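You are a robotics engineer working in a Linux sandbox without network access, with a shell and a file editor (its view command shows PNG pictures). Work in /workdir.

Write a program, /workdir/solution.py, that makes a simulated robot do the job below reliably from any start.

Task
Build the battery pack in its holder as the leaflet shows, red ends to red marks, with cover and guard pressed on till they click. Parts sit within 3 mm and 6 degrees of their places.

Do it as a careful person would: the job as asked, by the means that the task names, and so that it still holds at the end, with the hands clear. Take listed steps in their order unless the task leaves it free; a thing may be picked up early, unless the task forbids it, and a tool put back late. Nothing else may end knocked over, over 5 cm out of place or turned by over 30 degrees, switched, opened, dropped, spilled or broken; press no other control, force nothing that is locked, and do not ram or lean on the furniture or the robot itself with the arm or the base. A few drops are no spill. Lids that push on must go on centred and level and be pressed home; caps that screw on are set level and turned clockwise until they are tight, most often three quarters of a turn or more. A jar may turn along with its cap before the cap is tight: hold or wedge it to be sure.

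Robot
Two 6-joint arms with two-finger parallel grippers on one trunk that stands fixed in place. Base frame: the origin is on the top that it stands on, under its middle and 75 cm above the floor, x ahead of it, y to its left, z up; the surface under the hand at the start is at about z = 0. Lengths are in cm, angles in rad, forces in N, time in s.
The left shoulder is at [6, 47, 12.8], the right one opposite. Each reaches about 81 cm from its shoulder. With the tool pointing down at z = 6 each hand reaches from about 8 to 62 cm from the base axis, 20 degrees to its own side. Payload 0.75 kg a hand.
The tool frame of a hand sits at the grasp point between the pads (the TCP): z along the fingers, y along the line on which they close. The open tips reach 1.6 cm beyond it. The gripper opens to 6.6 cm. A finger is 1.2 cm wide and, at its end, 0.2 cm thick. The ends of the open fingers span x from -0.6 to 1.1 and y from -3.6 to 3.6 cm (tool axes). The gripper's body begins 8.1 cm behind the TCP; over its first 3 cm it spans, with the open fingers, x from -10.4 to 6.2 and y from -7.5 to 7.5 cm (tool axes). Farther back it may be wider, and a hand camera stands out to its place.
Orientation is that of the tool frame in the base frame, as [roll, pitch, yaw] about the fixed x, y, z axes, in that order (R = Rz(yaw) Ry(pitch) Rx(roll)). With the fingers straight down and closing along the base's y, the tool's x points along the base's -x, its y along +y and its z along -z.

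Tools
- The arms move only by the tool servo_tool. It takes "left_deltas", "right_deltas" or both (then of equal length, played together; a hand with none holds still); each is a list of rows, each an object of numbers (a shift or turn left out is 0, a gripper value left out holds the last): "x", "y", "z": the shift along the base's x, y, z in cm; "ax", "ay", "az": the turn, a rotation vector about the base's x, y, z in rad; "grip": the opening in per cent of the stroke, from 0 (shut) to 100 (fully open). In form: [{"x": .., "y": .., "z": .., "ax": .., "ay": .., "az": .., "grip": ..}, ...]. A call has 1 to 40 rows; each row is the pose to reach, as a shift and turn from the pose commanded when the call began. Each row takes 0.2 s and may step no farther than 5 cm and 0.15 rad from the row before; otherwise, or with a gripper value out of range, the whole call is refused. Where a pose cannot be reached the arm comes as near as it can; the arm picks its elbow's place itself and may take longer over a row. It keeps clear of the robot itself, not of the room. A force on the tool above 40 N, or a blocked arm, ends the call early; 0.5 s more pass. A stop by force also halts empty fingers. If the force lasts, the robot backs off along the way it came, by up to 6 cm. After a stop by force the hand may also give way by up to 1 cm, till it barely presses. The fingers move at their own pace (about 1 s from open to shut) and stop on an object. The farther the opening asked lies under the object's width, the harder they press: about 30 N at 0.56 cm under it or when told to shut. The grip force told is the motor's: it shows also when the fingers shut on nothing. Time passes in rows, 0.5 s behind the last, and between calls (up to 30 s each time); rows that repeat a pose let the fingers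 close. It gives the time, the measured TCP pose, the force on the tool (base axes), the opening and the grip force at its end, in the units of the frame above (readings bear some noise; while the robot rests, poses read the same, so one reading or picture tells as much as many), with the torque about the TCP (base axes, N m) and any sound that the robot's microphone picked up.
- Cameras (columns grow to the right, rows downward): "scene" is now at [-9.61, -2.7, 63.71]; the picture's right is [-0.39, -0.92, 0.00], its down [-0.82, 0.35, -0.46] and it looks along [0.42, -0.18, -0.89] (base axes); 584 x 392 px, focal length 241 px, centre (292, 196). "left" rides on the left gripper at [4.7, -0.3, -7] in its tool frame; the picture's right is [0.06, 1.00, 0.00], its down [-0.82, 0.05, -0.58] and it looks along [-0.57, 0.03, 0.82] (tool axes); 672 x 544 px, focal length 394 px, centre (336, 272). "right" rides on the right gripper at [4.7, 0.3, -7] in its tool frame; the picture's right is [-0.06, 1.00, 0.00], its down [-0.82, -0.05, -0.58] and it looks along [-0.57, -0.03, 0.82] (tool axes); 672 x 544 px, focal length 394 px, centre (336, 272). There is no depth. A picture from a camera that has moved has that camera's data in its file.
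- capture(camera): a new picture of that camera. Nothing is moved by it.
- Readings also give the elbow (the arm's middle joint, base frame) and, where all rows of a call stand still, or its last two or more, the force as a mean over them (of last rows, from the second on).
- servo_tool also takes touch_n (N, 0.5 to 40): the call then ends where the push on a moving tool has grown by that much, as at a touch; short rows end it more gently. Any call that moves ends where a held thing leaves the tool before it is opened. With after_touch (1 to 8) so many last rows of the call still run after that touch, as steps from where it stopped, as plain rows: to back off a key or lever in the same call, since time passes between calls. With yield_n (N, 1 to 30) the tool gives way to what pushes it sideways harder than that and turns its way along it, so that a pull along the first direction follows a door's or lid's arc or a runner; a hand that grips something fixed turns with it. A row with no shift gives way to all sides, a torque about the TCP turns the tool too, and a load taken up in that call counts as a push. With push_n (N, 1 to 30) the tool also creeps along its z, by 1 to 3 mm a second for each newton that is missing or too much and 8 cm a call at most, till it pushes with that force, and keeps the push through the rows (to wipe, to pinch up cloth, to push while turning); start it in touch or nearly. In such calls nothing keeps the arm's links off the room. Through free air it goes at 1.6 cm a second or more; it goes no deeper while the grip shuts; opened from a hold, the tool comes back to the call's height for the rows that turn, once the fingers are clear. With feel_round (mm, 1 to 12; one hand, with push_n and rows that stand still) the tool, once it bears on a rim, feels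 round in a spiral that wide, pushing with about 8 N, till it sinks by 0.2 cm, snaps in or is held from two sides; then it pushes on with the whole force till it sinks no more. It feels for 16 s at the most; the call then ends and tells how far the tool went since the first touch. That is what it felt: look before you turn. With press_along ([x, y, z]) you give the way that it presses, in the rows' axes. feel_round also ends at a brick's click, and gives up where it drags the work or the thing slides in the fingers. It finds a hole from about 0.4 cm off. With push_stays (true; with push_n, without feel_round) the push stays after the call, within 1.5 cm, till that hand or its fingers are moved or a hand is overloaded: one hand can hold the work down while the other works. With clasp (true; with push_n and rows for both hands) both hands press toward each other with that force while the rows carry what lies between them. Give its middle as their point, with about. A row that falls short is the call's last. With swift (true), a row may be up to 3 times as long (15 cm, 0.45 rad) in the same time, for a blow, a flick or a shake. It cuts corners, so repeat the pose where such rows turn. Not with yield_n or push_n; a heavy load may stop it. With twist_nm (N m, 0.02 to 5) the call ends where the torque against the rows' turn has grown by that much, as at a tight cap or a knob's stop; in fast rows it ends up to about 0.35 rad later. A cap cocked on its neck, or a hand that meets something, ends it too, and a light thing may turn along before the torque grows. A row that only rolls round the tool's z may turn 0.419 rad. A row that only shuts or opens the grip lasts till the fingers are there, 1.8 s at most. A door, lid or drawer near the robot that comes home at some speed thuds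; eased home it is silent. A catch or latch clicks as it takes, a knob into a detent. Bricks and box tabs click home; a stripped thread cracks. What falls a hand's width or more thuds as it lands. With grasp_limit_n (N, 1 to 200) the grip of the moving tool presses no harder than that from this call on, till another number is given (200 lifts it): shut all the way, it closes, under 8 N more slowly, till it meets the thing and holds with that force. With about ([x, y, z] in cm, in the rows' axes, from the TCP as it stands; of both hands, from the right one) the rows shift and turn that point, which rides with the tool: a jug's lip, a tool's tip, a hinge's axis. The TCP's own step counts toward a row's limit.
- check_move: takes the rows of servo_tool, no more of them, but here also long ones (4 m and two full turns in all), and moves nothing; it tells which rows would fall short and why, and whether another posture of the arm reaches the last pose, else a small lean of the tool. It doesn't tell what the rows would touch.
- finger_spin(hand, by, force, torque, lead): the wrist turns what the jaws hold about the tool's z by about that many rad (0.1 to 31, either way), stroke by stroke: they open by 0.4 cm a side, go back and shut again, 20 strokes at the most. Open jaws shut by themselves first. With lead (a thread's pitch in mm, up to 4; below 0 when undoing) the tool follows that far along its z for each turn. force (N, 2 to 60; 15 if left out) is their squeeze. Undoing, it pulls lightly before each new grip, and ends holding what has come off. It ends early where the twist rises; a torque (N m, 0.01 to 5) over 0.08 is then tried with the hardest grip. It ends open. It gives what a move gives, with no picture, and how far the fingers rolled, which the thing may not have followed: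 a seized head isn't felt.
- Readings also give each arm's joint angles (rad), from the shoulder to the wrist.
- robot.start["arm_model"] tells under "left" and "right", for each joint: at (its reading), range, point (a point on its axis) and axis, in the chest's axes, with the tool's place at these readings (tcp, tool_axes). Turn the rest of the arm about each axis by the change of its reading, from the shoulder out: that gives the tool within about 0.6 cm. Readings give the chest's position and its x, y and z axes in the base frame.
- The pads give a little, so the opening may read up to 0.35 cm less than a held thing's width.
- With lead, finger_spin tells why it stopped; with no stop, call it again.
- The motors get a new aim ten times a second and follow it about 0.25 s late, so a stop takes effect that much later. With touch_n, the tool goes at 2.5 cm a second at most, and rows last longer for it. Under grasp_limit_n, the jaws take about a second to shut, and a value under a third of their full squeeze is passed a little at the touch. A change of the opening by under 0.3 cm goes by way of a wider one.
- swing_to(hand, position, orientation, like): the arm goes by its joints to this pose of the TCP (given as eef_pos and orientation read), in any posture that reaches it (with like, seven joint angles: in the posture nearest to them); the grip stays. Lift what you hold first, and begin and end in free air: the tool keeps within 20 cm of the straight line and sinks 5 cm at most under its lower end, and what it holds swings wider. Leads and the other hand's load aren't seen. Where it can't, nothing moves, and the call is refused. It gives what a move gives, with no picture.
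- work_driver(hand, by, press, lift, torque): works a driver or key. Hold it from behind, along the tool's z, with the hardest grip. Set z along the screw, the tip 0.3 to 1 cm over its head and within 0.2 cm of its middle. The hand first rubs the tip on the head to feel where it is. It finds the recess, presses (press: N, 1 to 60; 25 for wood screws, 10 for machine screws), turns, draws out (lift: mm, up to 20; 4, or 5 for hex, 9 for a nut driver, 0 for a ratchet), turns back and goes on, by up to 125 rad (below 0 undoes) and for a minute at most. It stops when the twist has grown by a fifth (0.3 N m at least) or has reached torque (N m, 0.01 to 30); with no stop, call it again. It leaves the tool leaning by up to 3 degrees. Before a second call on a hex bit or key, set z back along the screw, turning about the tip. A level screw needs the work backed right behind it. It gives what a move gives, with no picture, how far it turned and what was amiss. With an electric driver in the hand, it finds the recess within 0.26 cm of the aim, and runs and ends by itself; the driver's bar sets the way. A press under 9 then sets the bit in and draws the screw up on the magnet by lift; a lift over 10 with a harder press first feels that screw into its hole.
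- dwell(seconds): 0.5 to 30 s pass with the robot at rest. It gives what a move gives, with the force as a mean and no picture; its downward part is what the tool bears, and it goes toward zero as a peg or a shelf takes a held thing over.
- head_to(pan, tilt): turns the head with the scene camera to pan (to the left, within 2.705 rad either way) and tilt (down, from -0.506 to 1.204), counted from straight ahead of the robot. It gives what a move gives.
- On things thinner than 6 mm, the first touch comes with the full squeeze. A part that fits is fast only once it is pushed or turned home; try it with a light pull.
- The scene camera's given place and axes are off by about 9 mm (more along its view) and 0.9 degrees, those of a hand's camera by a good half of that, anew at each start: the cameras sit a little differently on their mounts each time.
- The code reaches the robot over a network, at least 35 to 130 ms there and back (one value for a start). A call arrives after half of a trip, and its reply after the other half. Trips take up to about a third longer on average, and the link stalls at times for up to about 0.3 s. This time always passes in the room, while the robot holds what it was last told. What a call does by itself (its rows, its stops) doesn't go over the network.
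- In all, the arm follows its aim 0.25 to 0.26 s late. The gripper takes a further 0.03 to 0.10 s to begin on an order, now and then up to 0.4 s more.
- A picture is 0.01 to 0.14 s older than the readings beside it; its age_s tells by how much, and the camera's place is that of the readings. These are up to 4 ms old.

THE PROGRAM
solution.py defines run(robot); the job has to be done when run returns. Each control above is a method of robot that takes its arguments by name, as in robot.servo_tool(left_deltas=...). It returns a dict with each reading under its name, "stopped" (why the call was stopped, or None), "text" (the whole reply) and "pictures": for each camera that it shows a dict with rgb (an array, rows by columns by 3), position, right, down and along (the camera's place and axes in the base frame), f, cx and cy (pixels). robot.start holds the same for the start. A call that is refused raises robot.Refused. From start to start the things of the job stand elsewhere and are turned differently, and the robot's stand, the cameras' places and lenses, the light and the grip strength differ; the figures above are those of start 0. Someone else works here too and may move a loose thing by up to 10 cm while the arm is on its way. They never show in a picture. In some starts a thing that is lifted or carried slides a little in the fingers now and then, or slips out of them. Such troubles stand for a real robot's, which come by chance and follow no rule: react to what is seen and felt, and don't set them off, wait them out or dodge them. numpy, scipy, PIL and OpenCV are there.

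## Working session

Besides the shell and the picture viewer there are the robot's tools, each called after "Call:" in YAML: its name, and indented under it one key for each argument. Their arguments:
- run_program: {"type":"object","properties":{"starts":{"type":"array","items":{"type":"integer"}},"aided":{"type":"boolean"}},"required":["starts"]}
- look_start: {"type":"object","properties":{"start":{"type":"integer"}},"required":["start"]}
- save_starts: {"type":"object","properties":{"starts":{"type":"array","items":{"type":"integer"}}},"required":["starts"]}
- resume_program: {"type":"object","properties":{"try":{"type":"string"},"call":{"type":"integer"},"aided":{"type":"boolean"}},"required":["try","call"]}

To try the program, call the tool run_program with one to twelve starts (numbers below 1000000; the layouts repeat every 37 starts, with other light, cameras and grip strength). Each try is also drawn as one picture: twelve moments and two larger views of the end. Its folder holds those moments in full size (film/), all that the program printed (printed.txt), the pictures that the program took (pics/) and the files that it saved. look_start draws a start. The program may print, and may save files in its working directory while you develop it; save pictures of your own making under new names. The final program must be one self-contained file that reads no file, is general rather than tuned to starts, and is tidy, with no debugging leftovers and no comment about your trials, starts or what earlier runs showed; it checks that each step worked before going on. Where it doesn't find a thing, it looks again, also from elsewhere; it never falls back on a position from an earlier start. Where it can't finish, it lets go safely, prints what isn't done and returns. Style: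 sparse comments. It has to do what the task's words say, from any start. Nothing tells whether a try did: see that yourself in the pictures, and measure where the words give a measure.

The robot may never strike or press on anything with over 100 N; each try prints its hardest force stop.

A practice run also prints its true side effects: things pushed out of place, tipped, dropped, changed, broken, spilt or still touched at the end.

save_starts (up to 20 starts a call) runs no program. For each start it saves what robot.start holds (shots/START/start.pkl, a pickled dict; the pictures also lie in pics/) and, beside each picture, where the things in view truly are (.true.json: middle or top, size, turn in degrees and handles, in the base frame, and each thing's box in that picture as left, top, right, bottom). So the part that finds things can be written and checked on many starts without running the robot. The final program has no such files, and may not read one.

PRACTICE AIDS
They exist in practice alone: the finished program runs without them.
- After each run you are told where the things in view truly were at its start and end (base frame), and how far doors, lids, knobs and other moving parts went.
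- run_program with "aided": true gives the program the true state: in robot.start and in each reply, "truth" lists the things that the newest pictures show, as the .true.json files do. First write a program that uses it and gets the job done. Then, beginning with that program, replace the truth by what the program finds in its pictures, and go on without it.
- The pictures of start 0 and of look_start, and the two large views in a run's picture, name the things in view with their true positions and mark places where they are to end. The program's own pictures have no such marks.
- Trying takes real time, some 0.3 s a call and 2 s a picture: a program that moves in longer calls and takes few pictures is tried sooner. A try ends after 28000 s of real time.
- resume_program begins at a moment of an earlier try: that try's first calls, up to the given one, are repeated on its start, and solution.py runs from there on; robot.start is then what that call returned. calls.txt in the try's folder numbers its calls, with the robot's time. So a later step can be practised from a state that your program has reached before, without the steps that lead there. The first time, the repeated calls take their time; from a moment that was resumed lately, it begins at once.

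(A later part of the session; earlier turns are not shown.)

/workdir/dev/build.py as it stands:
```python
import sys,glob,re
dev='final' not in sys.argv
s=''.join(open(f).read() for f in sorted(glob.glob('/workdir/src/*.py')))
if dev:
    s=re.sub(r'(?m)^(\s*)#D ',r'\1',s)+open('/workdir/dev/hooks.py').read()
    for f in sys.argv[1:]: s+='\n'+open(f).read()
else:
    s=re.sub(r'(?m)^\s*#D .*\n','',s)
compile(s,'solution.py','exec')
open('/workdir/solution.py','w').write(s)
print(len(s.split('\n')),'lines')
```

```bash
cd /workdir; cat src/f_job.py
```

```text
# ---------------------------------------------------------------- the job

Plan = namedtuple('Plan', 'cost arm pick hold width opening target final')
LYING = spread(1.0, 1.0, 0.5, 0.003, 0.003, 0.2)
ASKEW = spread(1.0, 1.0, 1.0, 0.15, 0.15, 0.2)
TABLE_MIDDLE, TABLE_RADIUS = (22.0, 0.0), 58.0
MAP, LEAFLET_LEAN = shift(-20, -80), 0.25
# Heights over its seat at which a part clears the pack and at which it can catch on it.
GUIDES = {'cell': (0.87, 0.87), 'clamp': (1.45, 1.45), 'board': (0.55, 0.55), 'cover': (3.3, 1.0), 'guard': (1.3, 1.2)}
SNAPPING = (COVER, GUARD)


class Part:
    """A loose part: its pose on the table or, once held, in the tool frame."""

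    def __init__(self, kind, pose):
        self.kind, self.pose, self.held, self.width, self.handled = kind, pose, None, None, False


def differs(kind, A, B, distance, angle):
    return norm(A[:3, 3] - B[:3, 3]) > distance or abs(wrap(yaw_of(inv(A) @ B), kind.period)) > angle


def dipped(hold, along, lift):
    """A cell's pose from its seat with the end far from the fingers dipped; along and lift tell where that end is."""
    end = -np.sign(apply(hold, TIP)[1])
    return shift(0, end * (3.25 + along), lift) @ turn(x=-end * 0.16) @ shift(0, -end * 3.25)


def by_post(seat):
    return abs(seat[1, 3]) > 1.5 * PITCH


class Job:
    def __init__(self, robot):
        self.link = Link(robot)
        self.arms = [Arm(self.link, name) for name in ('left', 'right')]
        self.case, self.pack, self.top = None, CASE.model, PIN_Z
        self.scene_error, self.leaflet_distance = np.eye(4), None
        self.loose, self.seated, self.solids, self.red_votes = [], [], [], np.zeros(len(SLOTS) + 1)

    # -------- getting about

    def clearance(self, points):
        """Distance on the table from the leaflets' feet, negative behind them."""
        x, y = np.clip(apply(inv(self.scene_error @ MAP), points)[:, :2], 0, 159).astype(int).T
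        return self.leaflet_distance[y, x]

    def things(self, but=None):
        return [(p.kind.model, p.pose) for p in self.loose if p is not but] + [(self.pack, self.case)] * (self.case is not None)

    def crowding(self, T, opening, but=None):
        """How closely the hand at T comes to the table, the leaflets and other things."""
        points = apply(T, hand_points(opening))
        cost = 5 * max(0, 1.2 - points[-10:, 2].min()) + 100 * max(0, -0.3 - points[:, 2].min())
        if self.leaflet_distance is not None:
            outer = np.vstack([points, apply(T, WRIST + [(-4, 0, 0), (4, 0, 0), (0, -4, 0), (0, 4, 0)])])
            room = (self.clearance(outer) + LEAFLET_LEAN * outer[:, 2]).min()
            cost += 0.6 * max(0, 3.5 - room) + 8 * max(0, -room)
        low = points[points[:, 2] < self.floor()]
        for model, pose in self.things(but):
            if len(low) and norm(pose[:3, 3] - T[:3, 3]) < 22:
                room = model.distance(apply(inv(pose), low)).min()
                cost += 1.5 * max(0, 0.7 - room) + 6 * max(0, -room)
        return cost

    def floor(self):
        return max(self.top, COVER.model.high[:, 2].max()) + 2.2

    def rise(self, arm, T):
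        """How far T must rise to pass over everything; a load, which may fall, only has to clear what is near."""
        points = arm.bulk(T, 0.3)
        floor = np.full(len(points), self.floor() if arm.load is None else CRADLE_Z + 1.8)
        for model, pose in self.things():
            near = np.all(np.abs(apply(inv(pose), points) - model.middle)[:, :2] < model.half[:2] + 3, axis=1)
            floor = np.maximum(floor, near * (apply(pose, model.corners)[:, 2].max() + 2))
        return (floor - points[:, 2]).max()

    def route(self, arm, goal, then=()):
        routes = []
        for path in arm.routes(goal, self.rise):
            cost = max(min(arm.strain(T), 50) + self.crowding(T, 4.0) for T in path[::2] + path[-1:])
            if cost < 1 and not routes and arm.can(path + list(then)):
                return path
            routes.append((cost + 0.02 * len(path), path))
        routes.sort(key=lambda r: r[0])
        return next((path for cost, path in routes[:4] if cost < 50 and arm.can(path + list(then))), None)

    def travel(self, arm, goal, opening=None):
        for other in self.arms:
            if other is not arm and goal is not arm.home:
                self.park(other)
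        for _ in range(3):
            if arm.strain(arm.tool()) == np.inf:
                arm.unbend()
            path = self.route(arm, goal)
            if path is None:
                return False
            if arm.move(path, opening):
                arm.settle(goal, 0.5, 2)
                return True
        return False

    def park(self, arm):
        if norm(arm.tool()[:3, 3] - arm.home[:3, 3]) > 4 and not self.travel(arm, arm.home):
            raise Trouble(f'the {arm.name} arm finds no way back')

    def view_from(self, arm, grasp, opening=OPEN):
        """Goes to where the camera shows what the hand would hold at grasp."""
        out = unit((grasp[:3, 3] - arm.shoulder[:3, 3]) * [1, 1, 0])
        options = [(abs(x - 2) * 0.15 + abs(z - 7) * 0.2 + abs(d) * 0.25, shift(*(out * d)) @ raised(grasp @ shift(x=x), z))
                   for x in (2, 0, -2) for z in (7, 5.5) for d in (0, -2, 2, 4)]
        options = sorted(((cost + arm.strain(T) + self.crowding(T, opening), T) for cost, T in options), key=lambda o: o[0])
        return any(self.travel(arm, T, opening) for cost, T in options[:5] if cost < 20)

    # -------- finding things

    def overview(self, pan=0.0):
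        for arm in self.arms:
            self.park(arm)
        self.link.robot.head_to(pan=pan, tilt=1.08)
        view = View(self.link.picture('scene'))
        view.pose = self.scene_error @ view.pose
        #D dev_view(None, view)
        return view

    def map_leaflets(self, view):
        """Marks the wide stretches ahead in which the table does not show."""
        light = cv2.GaussianBlur(np.log(view.relative.mean(2) + 0.05), (0, 0), 0.9)
        bare = (norm(unit(view.relative) - unit(np.ones(3))) < 0.034) & (np.hypot(*np.gradient(light)) < 0.038)
        bare = cv2.erode(cv2.medianBlur(bare.astype(np.uint8), 3), np.ones((2, 2), np.uint8))
        _, labels, stats, _ = cv2.connectedComponentsWithStats(bare, connectivity=4)
        hidden = (bare == 0) | (stats[labels, cv2.CC_STAT_AREA] < 2000)
        hidden = (view.from_above(hidden.astype(np.float32), MAP, 1.0, 160, 1.0) > 0.5).astype(np.uint8)
        hidden[:, :48] = 0
        mask = np.zeros_like(hidden)
        for degrees in range(-28, 29, 4):
            corners = np.round(cv2.boxPoints(((16, 16), (14, 27), degrees))).astype(np.int32)
            block = cv2.fillPoly(np.zeros((33, 33), np.uint8), [corners], 1)
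            mask |= cv2.morphologyEx(hidden, cv2.MORPH_OPEN, block & block[::-1, ::-1])
        self.leaflet_distance = cv2.distanceTransform(1 - mask, cv2.DIST_L2, 3) - cv2.distanceTransform(mask, cv2.DIST_L2, 3)

    def on_holder(self, pose):
        return bool(np.all(np.abs(apply(inv(self.case), pose[:3, 3])[:2]) < CASE.model.half[:2] + 0.5))

    def candidates(self, view, kind, centre=TABLE_MIDDLE, radius=TABLE_RADIUS):
        """Where this view may show such a part: first on the table, then fallen on the pack."""
        step = 0.35 if radius > 20 else 0.2
        poses = spot(view, kind, centre, radius, CRADLE_Z if kind is CELL else 0.0, step)
        poses = [p for p in poses if self.clearance(p[None, :3, 3])[0] > 1 and norm(p[:2, 3]) > 6
                 and all(norm(p[:2, 3] - arm.shoulder[:2, 3]) > 10 for arm in self.arms)]
        if kind is CASE:
            return poses
        fallen = spot(view, kind, self.case[:2, 3], 11, 5.6 if kind is GUARD else 3.5, step)
        return [p for p in poses if not self.on_holder(p)] + [
            p for p in fallen if self.on_holder(p) and norm(p[:2, 3] - centre) < radius
            and all(differs(kind, p, self.case @ seat, 1.3, 0.3) for k, seat in self.seated if k is kind)]

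    def lookouts(self):
        for pan in (0.0, 0.4, -0.4):
            yield self.overview(pan)
        for (x, y, yaw), arm in itertools.product(((20, 4, 0), (20, 26, 0), (30, 6, 2.6), (28, 28, 2.6), (26, 46, 0.5)), self.arms):
            if self.travel(arm, flat(x, arm.side * y, -arm.side * yaw, 17) @ DOWN, OPEN):
                yield arm.look()

    def search(self, kind):
        """Looks all over the table for a loose part of this kind."""
        self.loose = [p for p in self.loose if p.kind is not kind]
        refuted = []
        for view in self.lookouts():
            parts = [Part(kind, p) for p in self.candidates(view, kind) if all(differs(kind, p, q, 2, 0.4) for q in refuted)]
            for part in parts[:2]:
                refuted.append(part.pose)
                if self.find(part):
                    self.loose += [part] + [p for p in parts[:5] if kind is CELL and p is not part and not self.on_holder(p.pose)]
                    return part
        raise Trouble(f'no loose {kind.name} is to be seen')

    def find_case(self):
        for pan in (0.0, 0.4, -0.4):
            view = self.overview(pan)
            self.map_leaflets(view)
            poses = self.candidates(view, CASE)
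            if poses:
                self.case = poses[0]
                return view
        raise Trouble('the lower case is not to be seen')

    def survey(self, arm):
        """Looks at the case from several sides to learn the arm's errors."""
        arm.case_guess = self.case
        for stance in ((-0.3, 0.15, 0, 11), (-1.7, 0.45, 0.1, 9), (1.2, 0.15, 0.3, 9), (2.4, 0.25, -0.3, 9),
                       (0.4, 0.3, 0, 14), (-1.0, 0.3, -0.2, 12), (1.7, 0.3, 0, 12)):
            if len(arm.sightings) >= 4:
                return
            if not self.travel(arm, arm.facing(apply(arm.case(), [0, 0, 2.5]), *stance), OPEN - 0.7 * (len(arm.sightings) % 3)):
                continue
            view = arm.look()
            starts = [arm.case()] if arm.sightings else []
            for _ in range(2):
                fits = [fit(view, self.pack, p, spread(2, 2, 2, 0.1, 0.1, 0.1), reaches=(30, 20, 12, 7, 4, 2.5)) for p in starts]
                #D for f in fits: dev_fit('survey', view, self.pack, f)
                good = [f for f in fits if f.quality > 0.58]
                if good:
                    arm.calibrate(view, max(good, key=lambda f: f.quality))
                    self.read_marks(view, arm.case())
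                    break
                starts = [p @ turn(z=PI * differs(CASE, p, self.case, np.inf, PI / 2))
                          for z in (0, -1.2, 1.2) for p in spot(view, CASE, self.case[:2, 3], 12, z, 0.25)[:1]]
        if len(arm.sightings) < 3:
            raise Trouble(f'the {arm.name} hand does not see the case')

    def read_marks(self, view, case):
        """Adds what this view shows of each slot's red mark, and last of the red post, to the votes for its side."""
        red = view.likeness()[RED]
        for side, d in itertools.product((-1, 1), (-0.35, 0.35)):
            points = [(side * (MARK_X - 0.35), y + d, 2.06) for y in SLOTS] + [(2 * d, side * 6.0, POST_Z)]
            uv = view.project(apply(case, points))
            self.red_votes += side * view.sees(uv) * (view.sample(red, uv[None])[0] > 0.6)

    def begin(self):
        view = self.find_case()
        seen = self.case
        for arm in self.arms[::-1]:
            self.survey(arm)
            self.case = arm.case()
        if np.abs(self.red_votes).min() < 3:
            raise Trouble('the red marks are not to be seen')
        sides = np.sign(self.red_votes)
        self.solids = case_solids(sides[-1]) + [disc(side * MARK_X, y, 0.7, (2.0, 2.06), RED) for y, side in zip(SLOTS, sides)]
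        self.pack = Model(self.solids)
        self.scene_error = shift(*(self.case[:3, 3] - seen[:3, 3]))
        view.pose = self.scene_error @ view.pose
        for kind, count in ((CELL, 5), (CLAMP, 1), (BOARD, 1), (COVER, 1), (GUARD, 1)):
            self.loose += [Part(kind, p) for p in self.candidates(view, kind)[:count] if not self.on_holder(p)]
        #D log('votes', self.red_votes, 'parts', [(p.kind.name, p.pose[:2, 3].round(1)) for p in self.loose])

    def locate(self, arm, part, radius):
        """Measures a loose part with the hand's camera; with a radius it is sought that far round."""
        view, kind, others = arm.look(), part.kind, [(self.pack, arm.case())]
        starts, reaches = [part.pose], (10, 6, 3.5, 2.5)
        if radius:
            poses = self.candidates(view, kind, part.pose[:2, 3], radius)
            starts, reaches = sorted(poses, key=lambda p: norm(p[:3, 3] - part.pose[:3, 3]))[:4] + starts, (18, *reaches)
        for start in starts:
            fits = [fit(view, kind.model, start @ turn(z=yaw), LYING, others, reaches)
                    for yaw in ((0, PI / 2) if kind is GUARD and radius else (0,))]
            best = max(fits, key=lambda f: f.quality)
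            if best.quality < 0.62 or self.on_holder(best.pose):
                fits = [fit(view, kind.model, start @ turn(x=tilt), ASKEW, others, reaches) for tilt in (0, 0.2, -0.2)]
                best = max([best] + [f for f in fits if f.quality > best.quality + 0.12], key=lambda f: f.quality)
            #D dev_fit('locate ' + kind.name, view, kind.model, best, others, part.pose)
            if best.quality > 0.55 and all(differs(kind, best.pose, arm.case() @ seat, 0.9, 0.3) for k, seat in self.seated if k is kind):
                if kind is CELL and radius:
                    step = shift(*(best.pose[:3, 3] - part.pose[:3, 3]))
                    for other in self.loose:
                        if other.kind is CELL and other is not part and norm(step[:3, 3]) < 2:
                            other.pose = step @ other.pose
                part.pose = best.pose
                return True
        return False

    def nearest_arm(self, pose):
        return min(self.arms, key=lambda arm: norm(arm.home[:2, 3] - pose[:2, 3]))

    def find(self, part):
        """Looks for the part from close by, round where it is thought to be."""
        arm = self.nearest_arm(part.pose)
        for spin in (0.0, 2.0, -2.0):
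            if self.view_from(arm, arm.facing(part.pose[:3, 3], spin, 0, 0, part.kind.tip + 2.5)) and self.locate(arm, part, 13):
                return True
        return False

    def watch(self, arm):
        """Measures the held part in the fingers and the case under it; gives the case's pose, or None without the part."""
        view, part, case = arm.look(), arm.load, arm.case()
        tool, kind, axes = arm.tool(), part.kind, np.kron(np.eye(2), part.held[:3, :3])

        clear = view.between_fingers() if kind in (CELL, CLAMP, GUARD) else view

        def measure(x, z, pitch, give):
            return fit(clear, kind.model, tool @ shift(x, 0, z) @ pivoted(pitch) @ part.held,
                       axes.T @ spread(0.6, 0.06, 0.5, give / 15, give, 0.012) @ axes, [(self.pack, case)], (14, 8, 4, 2.5))
< truncated lines 286-337 >
...eld Plan(total, arm, skew @ hold, roll @ hold, width, opening, target, final)

    def free_spot(self, arm, part):
        """Poses, in the case's frame, at which the arm can set the part down to grip it anew."""
        points = np.array([(x, arm.side * y, 0) for x in range(14, 37, 2) for y in range(12, 42, 2)], float)
        room = np.min([model.distance(apply(inv(pose), points)) for model, pose in self.things(part)]
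                      + [self.clearance(points) - 4, norm(points[:, :2] - arm.shoulder[:2, 3]) - 15], axis=0)
        x, y, _ = points[room.argmax()]
        return [inv(arm.case()) @ flat(x, y, yaw, 0.9 * (part.kind is CELL)) for yaw in np.arange(4) * PI / 2]

    def choose(self, part, seats):
        plans = [plan for arm in self.arms for plan in self.plans(arm, part, seats, True)]
        if min([p.cost for p in plans], default=99) > 2.5:
            plans += [plan._replace(cost=plan.cost + 2.5) for arm in self.arms
                      for plan in self.plans(arm, part, self.free_spot(arm, part), False)]
        for plan in sorted(plans, key=lambda p: p.cost)[:60]:
            arm, T = plan.arm, part.pose @ plan.pick
            for other in self.arms:
                if other is not arm:
                    self.park(other)
            path = next(arm.routes(T @ shift(z=-3), self.rise))
            if arm.can(path + [T]) or plan.cost < 1.5 and self.route(arm, T @ shift(z=-3), [T]):
                #D log('plan', part.kind.name, arm.name, round(plan.cost, 2), 'pick', to_vector(plan.pick), 'width', plan.width, plan.final)
                return plan
        return None

    def fetch(self, part, seats):
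        """Picks the part up; gives the plan by which it is held, or None if it has to be sought again."""
        kind, measured = part.kind, None
        for _ in range(8):
            plan, before = self.choose(part, seats), part.pose
            if plan is None and measured:
                raise Trouble(f'the {kind.name} lies where no hand can grip it')
            if plan is None or plan.arm is not measured:
                if not (plan and self.view_from(plan.arm, part.pose @ plan.pick) and self.locate(plan.arm, part, 13)):
                    if not self.find(part):
                        return None
                measured = plan.arm if plan else self.nearest_arm(part.pose)
                continue
            arm, measured = plan.arm, None
            back = shift(z=-(kind.model.high[:, 2].max() - kind.tip + 1.0))
            if (self.reach(arm, part.pose @ plan.pick @ back, plan.opening + 1.0) and self.locate(arm, part, 0)
                    and not differs(kind, before, part.pose, 0.8, 0.1) and self.grasp(arm, part, plan, back)):
                return plan
        return None

    def reach(self, arm, goal, opening):
        """Goes the short way to a goal close by, or else round by a safe height."""
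        v = gap(arm.tool(), goal)
        if norm(v[:2]) < 5 and norm(v[3:]) < 0.5:
            path = line(arm.tool(), between(arm.tool(), raised(goal, -v[2] * 0.3), 1.0)) + [goal]
            if arm.can(path) and arm.move(path, opening):
                arm.settle(goal, 0.25, 2)
                return True
        return self.travel(arm, goal, opening)

    def grasp(self, arm, part, plan, back):
        goal = part.pose @ plan.pick
        arm.move([goal @ back], plan.opening)
        arm.settle(goal @ back, 0.12, 2, goal[:3, 2])
        left = arm.creep(goal, 7, 0.6, goal[:3, 2])
        if left < 0.35:
            arm.grip(0)
        #D log('grasp', part.kind.name, 'left', round(left, 2), 'width', arm.opening(), gap(arm.tool(), goal) * DEG)
        if left >= 0.35 or not -0.45 < arm.opening() - plan.width < 0.2:
            arm.grip(plan.opening)
            arm.move(line(arm.tool(), goal @ back))
            return False
        x, _, z, _, pitch, _ = to_vector(inv(arm.tool()) @ goal)
        part.held, part.width = shift(x, 0, z) @ turn(y=pitch) @ inv(plan.hold), plan.width
        arm.load = part
        self.loose.remove(part)
        arm.move(line(arm.tool(), raised(arm.tool(), 2.5), 0.9))
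        return True

    # -------- putting it in

    def carry(self, arm, seat):
        """Brings the load high over its seat; gives whether it still sits well enough in the fingers to go in."""
        part = arm.load
        if not self.travel(arm, arm.above(arm.case() @ seat @ inv(part.held), self.rise)) or self.watch(arm) is None:
            return False
        hold = inv(part.held)
        if part.kind is CELL:
            if abs(apply(hold, TIP)[1]) < (2.0 if by_post(seat) else 1.2):
                return False
            hold = dipped(hold, 0, 0) @ hold
        home = arm.case() @ seat @ hold
        return max(arm.strain(home), arm.strain(raised(home, 4))) < 5 and home[:3, 2] @ PLUMB > np.cos(0.65)

    def hover(self, arm, pose):
        """Lowers the load to pose, in the case's frame, and trims it by sight; gives the case's pose or None."""
        goal = arm.case() @ pose @ inv(arm.load.held)
        arm.settle(raised(goal, 1.6), 0.3, 2)
        arm.creep(goal, 7, 0.55)
        before = arm.load.held
        case = self.watch(arm)
        if case is None or norm(gap(before, arm.load.held)[3:]) > 0.15:
            return None
        arm.settle(case @ pose @ inv(arm.load.held), 0.05, 4)
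        return case

    def lift(self, arm, height):
        arm.move(line(arm.tool(), raised(arm.tool(), height), 0.7))

    def let_go(self, arm, spare):
        part = arm.load
        part.pose, part.handled, arm.load = arm.tool() @ part.held, True, None
        self.loose.append(part)
        arm.grip(part.width + spare)
        self.lift(arm, 2.8)

    def lay_cell(self, arm, seat):
        """Dips the far end into the slot, slides it against the wall and lowers the held end."""
        case = None
        for _ in range(3):
            if case is None and self.carry(arm, seat):
                case = self.hover(arm, seat @ dipped(inv(arm.load.held), -0.45, 1.25))
        if case is None:
            return False
        hold = inv(arm.load.held)
        arm.creep(case @ seat @ dipped(hold, -0.45, 0.15) @ hold, 6, 0.4)
        for along in (0.0, 0.15):
            arm.move([case @ seat @ dipped(hold, along, 0.1) @ hold])
            #D log('  slide', to_vector(inv(case @ seat @ dipped(hold, 0, 0)) @ arm.tool() @ arm.load.held) * DEG, arm.force())
        tips = apply(arm.tool(), [TIP + (x, y, 0) for x in (-0.4, 0.4) for y in (-1, 1)])
        arm.creep(raised(arm.tool(), WALL_Z + 0.1 + case[2, 3] - tips[:, 2].min()), 9, 0.3, steer=False)
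        #D dev_peek(self, arm, seat)
        self.let_go(arm, 0.3)
        return True

    def push_on(self, arm, seat):
        """Lowers the load gently over its guides and presses it home; where it catches, it is lifted and tried again."""
        kind, clicks = arm.load.kind, self.link.clicks
        clear, entry = GUIDES[kind.name]
        # A touch from below pushes the soft arm outward, so the aim lies a little toward the shoulder.
        inward = 0.04 * unit(apply(inv(arm.case()), arm.shoulder[:3, 3])[:2])
        for aside in inward + [(0, 0), (0, 0), (0, 0), (0.07, 0), (-0.07, 0), (0, 0.07), (0, -0.07)]:
            if not self.carry(arm, seat):
                break
            case = self.hover(arm, shift(*aside, clear + 0.5) @ seat)
            if case is None:
                continue
            home = case @ shift(*aside) @ seat @ inv(arm.load.held)
            arm.creep(raised(home, entry + 0.35), 6, 0.5)
            arm.thread(raised(home, entry - 0.25))
            height = arm.creep(raised(home, -0.4), 4.5, 0.22, steer=False) - 0.4
            entered = height < (0.45 if kind in SNAPPING else 0.25) and norm(gap(home, arm.tool())[:2]) < 0.35
            #D log('entered', kind.name, gap(home, arm.tool()) * DEG, arm.force())
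            if kind in SNAPPING and entered and self.link.clicks == clicks:
                arm.creep(raised(home, -0.6), 22, 0.28, steer=False)
                #D log('pushed', kind.name, gap(home, arm.tool()) * DEG, arm.force(), 'clicks', self.link.clicks)
            #D dev_peek(self, arm, seat)
            if self.link.clicks > clicks:
                arm.move([raised(arm.tool(), -0.25)])
            if entered or self.link.clicks > clicks:
                self.let_go(arm, 1.2)
                return True
            self.lift(arm, 1.5)
        return False

    def press(self, arm, part):
        """Presses with the shut fingers on the middle of a part that has not clicked."""
        goal = arm.facing(apply(part.pose, [0, 0, part.kind.model.high[:, 2].max()]), 0, 0, 0, 0) @ shift(*-TIP)
        if self.travel(arm, raised(goal, 3), 0.0):
            arm.settle(raised(goal, 1.5), 0.1, 3)
            arm.creep(goal, 5, 0.4)
            arm.creep(raised(goal, -1.5), 22, 0.28, steer=False)
            self.lift(arm, 3)

    def set_down(self, arm):
        """Lays the load on a free piece of table or, with no way there, on what is under it."""
        goals = []
        for target, tilt in itertools.product(self.free_spot(arm, arm.load), np.arange(-3, 4) * 0.2):
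            T = arm.case() @ target @ inv(arm.load.held) @ pivoted(tilt)
            goals.append((arm.strain(T) + self.crowding(T, 4.0) + 4 * abs(tilt), raised(T, 2.5 - arm.bulk(T)[:, 2].min())))
        any(self.travel(arm, T) for cost, T in sorted(goals, key=lambda g: g[0])[:5] if cost < 20)
        arm.creep(raised(arm.tool(), -arm.bulk(arm.tool())[:, 2].min() - 0.4), 5, 0.4)
        self.let_go(arm, 1.2)

    def inspect(self, arm, part, seat):
        """Whether the part sits in its seat; if not, its pose is updated where it can be seen."""
        kind, looks = part.kind, 0
        rise, half = GUIDES[kind.name][1], kind.model.half[1]
        for stance in ((0, 0.25, 0), (0.9, 0.3, 0.2), (-0.9, 0.4, -0.2), (0, 0.5, 0), (0, 0, 0)):
            if looks == 2 or not self.travel(arm, arm.facing(apply(arm.case() @ seat, [0, 0, 1]), *stance, half + 3.5), OPEN):
                continue
            view, looks = arm.look(), looks + 1
            case = self.see_case(arm, view, [(kind.model, arm.case() @ seat)])
            level, *perched = (
                fit(view, kind.model, case @ seat @ shift(z=z) @ turn(x=tilt / half),
                    spread(0.3, 0.3, 0.003, 1e-4, 1e-4, 0.05 if z or kind is not CELL else 0.003), [(self.pack, case)])
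                for z, tilt in np.array([(0, 0), (0.5, 0.5), (0.5, -0.5), (1, 0)]) * rise)
            best, error = max(perched, key=lambda f: f.quality), to_vector(inv(case @ seat) @ level.pose)
            #D dev_fit('level ' + kind.name, view, kind.model, level, [(self.pack, case)], case @ seat)
            #D dev_fit('perched ' + kind.name, view, kind.model, best, [(self.pack, case)], case @ seat)
            if level.quality > max(0.55, best.quality - 0.03) and norm(error[:2]) < 0.25 and abs(error[5]) < 0.04:
                return True
            if best.quality > 0.45:
                part.pose = best.pose
        return False

    def is_home(self, arm, part, seat, clicks):
        if part.kind not in SNAPPING:
            return self.inspect(arm, part, seat)
        if self.link.clicks == clicks and not differs(part.kind, arm.case() @ seat, part.pose, 0.9, 0.05):
            self.press(arm, part)
        return self.link.clicks > clicks

    def add_to_pack(self, kind, seat):
        if kind is COVER:
            self.solids = [(*solid[:5], False) for solid in self.solids]
        for low, high, paint, bevel, axis, edges in kind.model.solids:
            corners = apply(seat, [low, high])
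            axis = axis if axis < 0 else int(np.abs(seat[:3, axis]).argmax())
            self.solids.append((corners.min(0), corners.max(0), paint, bevel, axis, edges and kind is COVER))
        self.seated.append((kind, seat))
        self.pack = Model(self.solids)
        self.top = self.pack.high[:, 2].max()

    def put_in(self, part, seats):
        """One attempt at taking the part to one of the seats; gives the arm that put it there, if one did."""
        try:
            plan = self.fetch(part, seats)
            if plan is None:
                self.loose.remove(part)
                return None
            insert = self.lay_cell if part.kind is CELL else self.push_on
            if not (plan.final and insert(plan.arm, plan.target)):
                self.set_down(plan.arm)
            return plan.arm
        except Dropped:
            arm = next(arm for arm in self.arms if arm.load is part)
            #D log('DROPPED', part.kind.name, arm.tool()[:3, 3], self.link.reply['stopped'])
            self.let_go(arm, 1.2)
            part.pose = flat(*part.pose[:2, 3], yaw_of(part.pose), min(part.pose[2, 3], 3.5 if self.on_holder(part.pose) else 0.5))
            if not self.find(part):
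                self.loose.remove(part)
                return None
            return self.nearest_arm(part.pose)

    def fit_part(self, kind, places):
        """Puts a part of this kind in the first of these places, unless it falls into another; removes that place."""
        turns = [turn(z=yaw) for yaw in np.arange(0, 6, kind.period)]
        for _ in range(10):
            parts, clicks = [p for p in self.loose if p.kind is kind] or [self.search(kind)], self.link.clicks
            part = max(parts, key=lambda p: 100 * p.handled + min(norm(p.pose[:2, 3] - arm.shoulder[:2, 3]) for arm in self.arms))
            arm = self.put_in(part, [places[0] @ T for T in turns])
            for (i, place), T in itertools.product(enumerate(places), turns):
                if arm and not differs(kind, arm.case() @ place @ T, part.pose, 1.5, 0.2):
                    if self.is_home(arm, part, place @ T, clicks):
                        self.loose.remove(part)
                        self.add_to_pack(kind, places.pop(i))
                        #D log('DONE', kind.name)
                        return
        raise Trouble(f'the {kind.name} could not be put in')

    def build(self):
        self.begin()
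        cells = [flat(0, SLOTS[slot], -np.sign(self.red_votes[slot]) * PI / 2, CELL_Z) for slot in (0, 4, 1, 3, 2)]
        while cells:
            self.fit_part(CELL, cells)
        for kind, height in ((CLAMP, POST_Z), (BOARD, 4.75), (COVER, 2.0), (GUARD, 6.3)):
            self.fit_part(kind, [flat(0, 0, PI * (self.red_votes[-1] > 0), height)])

    def clear_away(self):
        for arm in self.arms:
            if arm.load is not None:
                try:
                    self.set_down(arm)
                except Dropped:
                    self.let_go(arm, 1.2)
            self.park(arm)


def run(robot):
    job = Job(robot)
    #D dev_start(job)
    for step in (job.build, job.clear_away):
        try:
            step()
        except (Trouble, robot.Refused) as trouble:
            print(f'Not finished: {trouble}. In place: {", ".join(kind.name for kind, _ in job.seated) or "nothing"}.')
```

```bash
cd /workdir; sed -n 280,342p src/f_job.py; cat dev/hooks.py; cat dev/x_drop.py; cat dev/odd.py; cat dev/t_guard.py
```

```text
        clear = view.between_fingers() if kind in (CELL, CLAMP, GUARD) else view

        def measure(x, z, pitch, give):
            return fit(clear, kind.model, tool @ shift(x, 0, z) @ pivoted(pitch) @ part.held,
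                       axes.T @ spread(0.6, 0.06, 0.5, give / 15, give, 0.012) @ axes, [(self.pack, case)], (14, 8, 4, 2.5))

        best = unturned = measure(0, 0, 0, 0.2 if kind is GUARD else 0.002)
        for z, (x, pitch) in itertools.product((0, 0.6), ((0, 0), (0, 0.22), (0, -0.22), (0, 0.48), (0, -0.48), (0.7, 0), (-0.7, 0))):
            found = measure(x, z, pitch, 0.2)
            if found.quality > max(best.quality, unturned.quality + 0.08) and found.hits > 0.9 * best.hits:
                best = found
            if best.quality > 0.72:
                break
        #D dev_fit('held ' + kind.name, clear, kind.model, best, [(self.pack, case)], tool @ part.held)
        if best.quality < 0.4:
            return None
        part.held = inv(tool) @ best.pose
        return self.see_case(arm, view, [(kind.model, best.pose)])

    def see_case(self, arm, view, others=()):
        found = fit(view, self.pack, arm.case(), spread(0.2, 0.2, 0.2, 0.008, 0.008, 0.008), others, (10, 6, 3.5, 2.5))
        #D dev_fit('case', view, self.pack, found, others, arm.case())
        return arm.calibrate(view, found) if found.quality > 0.5 and found.hits > 22 else arm.case()

    # -------- taking a part

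    def grasps(self, kind):
        """Ways to hold a part: cost, tool pose in the part's frame, width, offset from the middle and lean."""
        for (side, width), flip, offset, lean in itertools.product(
                enumerate(kind.widths), (0, PI), kind.offsets, (0, 0.15, -0.15, 0.3, -0.3, 0.45, -0.45, 0.6, -0.6)):
            hold = (turn(z=flip + (1 - side) * PI / 2) @ shift(offset, 0, kind.tip + 0.45 * abs(np.sin(lean)))
                    @ turn(y=lean) @ DOWN @ shift(*-TIP))
            yield 1.5 * abs(lean) + 4 * lean ** 2 + 0.3 * abs(offset) + 0.05 * (offset > 0), hold, width, offset, lean

    def plans(self, arm, part, targets, final):
        kind, dip = part.kind, final and part.kind is CELL
        skews = ([(2.5 * abs(a), turn(y=a)) for a in (0, 0.2, -0.2, 0.35, -0.35, 0.5, -0.5)] if kind is CELL else
                 [(6 * abs(a), turn(z=a)) for a in (0, 0.2, -0.2, 0.4, -0.4)])
        for cost, hold, width, offset, lean in self.grasps(kind):
            if dip and (not offset or by_post(targets[0]) and offset * lean <= 0):
                continue
            if final and (abs(lean) > 0.5 or kind is GUARD and offset):
                continue
            ends = [(max(arm.strain(T), arm.strain(raised(T, 4.5)) - 0.3) + 3 * abs(roll), target, turn(y=roll))
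                    for target in targets for roll in ((0, 0.12, -0.12, 0.24, -0.24) if dip else (0,))
                    for T in [arm.case() @ target @ (dipped(hold, 0, 0) if dip else np.eye(4)) @ turn(y=roll) @ hold]]
            strain, target, roll = min(ends, key=lambda e: e[0])
            if strain == np.inf:
                continue
            for extra, skew in skews:
                T = part.pose @ skew @ hold
                total = cost + extra + strain + arm.strain(T)
                if total < 20:
                    opening = width + (1.6 + 4 * abs(skew[0, 1]) if kind is not CELL else 0.5 if self.on_holder(part.pose) else 1.0)
                    total += self.crowding(T, opening, part) + 0.04 * norm(gap(arm.tool(), T)[3:])
                if total < 20:
                    yield Plan(total, arm, skew @ hold, roll @ hold, width, opening, target, final)

    def free_spot(self, arm, part):
        """Poses, in the case's frame, at which the arm can set the part down to grip it anew."""
        points = np.array([(x, arm.side * y, 0) for x in range(14, 37, 2) for y in range(12, 42, 2)], float)
        room = np.min([model.distance(apply(inv(pose), points)) for model, pose in self.things(part)]


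import pickle as _pk, time as _time
from PIL import Image as _Image
np.set_printoptions(linewidth=200, suppress=True, precision=2)
DEG = np.array([1, 1, 1, 57.3, 57.3, 57.3])
_S = {'n': 0, 'job': None, 'k': 0}


def log(*a):
    j = _S['job']
    with open('log.txt', 'a') as f:
        print(f"{j.link.reply['time'] if j else 0:6.1f}", *a, file=f)


def dev_start(job):
    _S['job'] = job


def dev_view(arm, view):
    _S['n'] += 1
    view.n = _S['n']
    view.arm = arm
    _pk.dump(dict(rgb=np.clip(view.relative * view.table, 0, 255).astype('u1'), raw=_S.get('raw'), pose=view.pose, table=view.table, blind=np.packbits(view.blind),
                  name=arm and arm.name, mount=arm and arm.mount, case=arm and arm.case(), opening=arm and arm.opening(),
                  held=arm and arm.load and arm.load.held, solids=_S['job'].pack.solids) if False else
             dict(raw=_S.get('raw'), pose=view.pose, table=view.table, name=arm and arm.name, mount=arm and arm.mount, case=arm and arm.case(), opening=arm and arm.opening(),
                  held=arm and arm.load and arm.load.held, solids=_S['job'].pack.solids), open(f"v{view.n:03d}.pk", 'wb'))


_picture = Link.picture


def _pic(self, camera):
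    p = _picture(self, camera)
    _S['raw'] = dict(p)
    return p


Link.picture = _pic


def dev_fit(what, view, model, found, others=(), ref=None):
    _S['k'] += 1
    e = Edges(view, model, found.pose, others, 2.5)
    im = (255 * np.clip(view.relative * view.table / 255, 0, 1) ** 0.7).astype('u1')
    T = inv(view.pose) @ found.pose
    if len(e.points):
        for q, m, w in zip(view.pixels(apply(T, e.points)), e.misses(T), e.weight):
            cv2.circle(im, tuple(int(x) for x in np.round(q)), 1, (0, 255, 0) if w > 0 and abs(m) < 1.2 else (0, 60, 255), -1)
    name = f"f{view.n:03d}_{_S['k']:03d}_{what.replace(' ', '_')}.jpg"
    _Image.fromarray(im[::-1, ::-1]).save(name, quality=88)
    log(f'{what} q={found.quality:.2f} n={found.hits}', name[:8], 'at', found.pose[:3, 3], 'd', None if ref is None else to_vector(inv(ref) @ found.pose) * DEG)


def dev_peek(job, arm, seat):
    view = arm.look()
    part = arm.load
    case = fit(view, job.pack, arm.case(), spread(0.2, 0.2, 0.2, 0.008, 0.008, 0.008), [(part.kind.model, arm.tool() @ part.held)], (10, 6, 3.5, 2.5)).pose
    view = view.between_fingers() if part.kind in (CELL, CLAMP, GUARD) else view
    f = fit(view, part.kind.model, arm.tool() @ part.held, spread(.3, .3, .3, .1, .02, .05), [(job.pack, case)])
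    dev_fit('peek ' + part.kind.name, view, part.kind.model, f, [(job.pack, case)], case @ seat)


def dev_done(job, kind):
    log('DONE', kind.name)


def dev_servo(link, arguments):
    keep = {k: v for k, v in link.reply.items() if k != 'pictures'}
    with open('servo.pk', 'ab') as f:
        _pk.dump((arguments, keep), f)
_move = Arm.move
_D = {'done': {}, 'rng': None}


def _drop_move(self, path, opening=None, least=LEAST_REVERSAL):
    if _D['rng'] is None:
        _D['rng'] = np.random.default_rng(int(abs(self.reading()[0, 3]) * 1e4))
        _D['cell'] = int(_D['rng'].integers(0, 5))
    part = self.load
    if part is not None and len(path) > 4 and part.kind.name not in _D['done'] and (part.kind is not CELL or len(_S['job'].seated) >= _D['cell']):
        _D['done'][part.kind.name] = 1
        n = int(_D['rng'].integers(1, len(path) + 1))
        _move(self, path[:n], opening, least)
        log('INJECT', part.kind.name, n, len(path), (self.tool() @ part.held)[:3, 3], 'case', self.case()[:2, 3])
        self.link.servo(**{self.name + '_deltas': rows_to(DOWN, [DOWN] * 2, 1, part.width + 0.8)})
        self.link.servo(**{self.name + '_deltas': rows_to(DOWN, [DOWN] * 4, 1, 0)})
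        return _move(self, path[n:n + 1] or path[-1:], opening, least)
    return _move(self, path, opening, least)


Arm.move = _drop_move
import sys,re,glob,os
for d in sorted(glob.glob(f'/workdir/runs/{sys.argv[1]}*')):
    f=d+'/log.txt'
    if not os.path.exists(f): f=d+'/printed.txt'
    L=open(f).read().split('\n'); out=[]; low={}
    grasps=sum(' grasp ' in l for l in L); ent=sum(' entered ' in l for l in L); chk=sum('CHECK' in l for l in L)
    for l in L:
        m=re.search(r'(survey|locate \w+|held \w+|level \w+|case) q=([\d.]+)',l)
        if m:
            low[m[1]]=min(low.get(m[1],1),float(m[2]))
        if 'DROPPED' in l or ('REPLY' in l and "None ['heard: snap']" not in l) or ' pushed ' in l or (' plan ' in l and l.endswith('False')): out.append(l[:130])
    print(os.path.basename(d),'grasps',grasps,'entries',ent,'checks',chk,'low',{k:v for k,v in low.items() if v<0.62})
    for l in out: print('   ',l)
import sys; sys.path.insert(0,'/workdir/dev')
from env import *
import pickle
def load(n,run='012_start1'):
    d=pickle.load(open(f'/workdir/runs/{run}/v{n:03d}.pk','rb'))
    v=View(d['raw'],d['table']); v.pose=d['pose']
    if d['mount'] is not None: hide_fingers(v,inv(d['mount']),d['opening'])
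    return v,d
if __name__=='__main__':
  for hx,hy,h,b in ((1.65,1.95,1.55,.12),(1.65,1.95,1.6,.2),(1.65,1.95,1.6,.3),(1.62,1.92,1.58,.15),(1.62,1.92,1.58,.08),(1.6,1.9,1.58,.08)):
    m=Model([box(hx,hy,(0,h),YELLOW,b)],0.1)
    out=[]
    for n,p in ((58,flat(26.41,-41.55,np.radians(27+90))),(59,flat(26.41,-41.55,np.radians(27+90))),(63,None)):
        v,d=load(n)
        if p is None: p=d['case']@shift(z=6.3)
        f=fit(v,m,p,LYING,[],(18,10,6,3.5,2.5))
        out.append((round(f.quality,2),to_vector(inv(p)@f.pose)[:3].round(2)))
    print(hx,hy,h,b,out)
```

```bash
cd /workdir; cp -r src tmp/src_024b; python3 dev/build.py final; cp solution.py tmp/final_a.py; grep -n "log(\|dev_\|DEG" solution.py | head; python3 -m pyflakes solution.py 2>&1 | head
```

```text
1416 lines
944:        light = cv2.GaussianBlur(np.log(view.relative.mean(2) + 0.05), (0, 0), 0.9)
python3.13: No module named pyflakes
```

```bash
cd /workdir; python3 dev/build.py; du -sh runs; df -h /workdir | tail -1
```

```text
1516 lines
7.5G	runs
/dev/vda        252G  9.0G   73G  12% /
```

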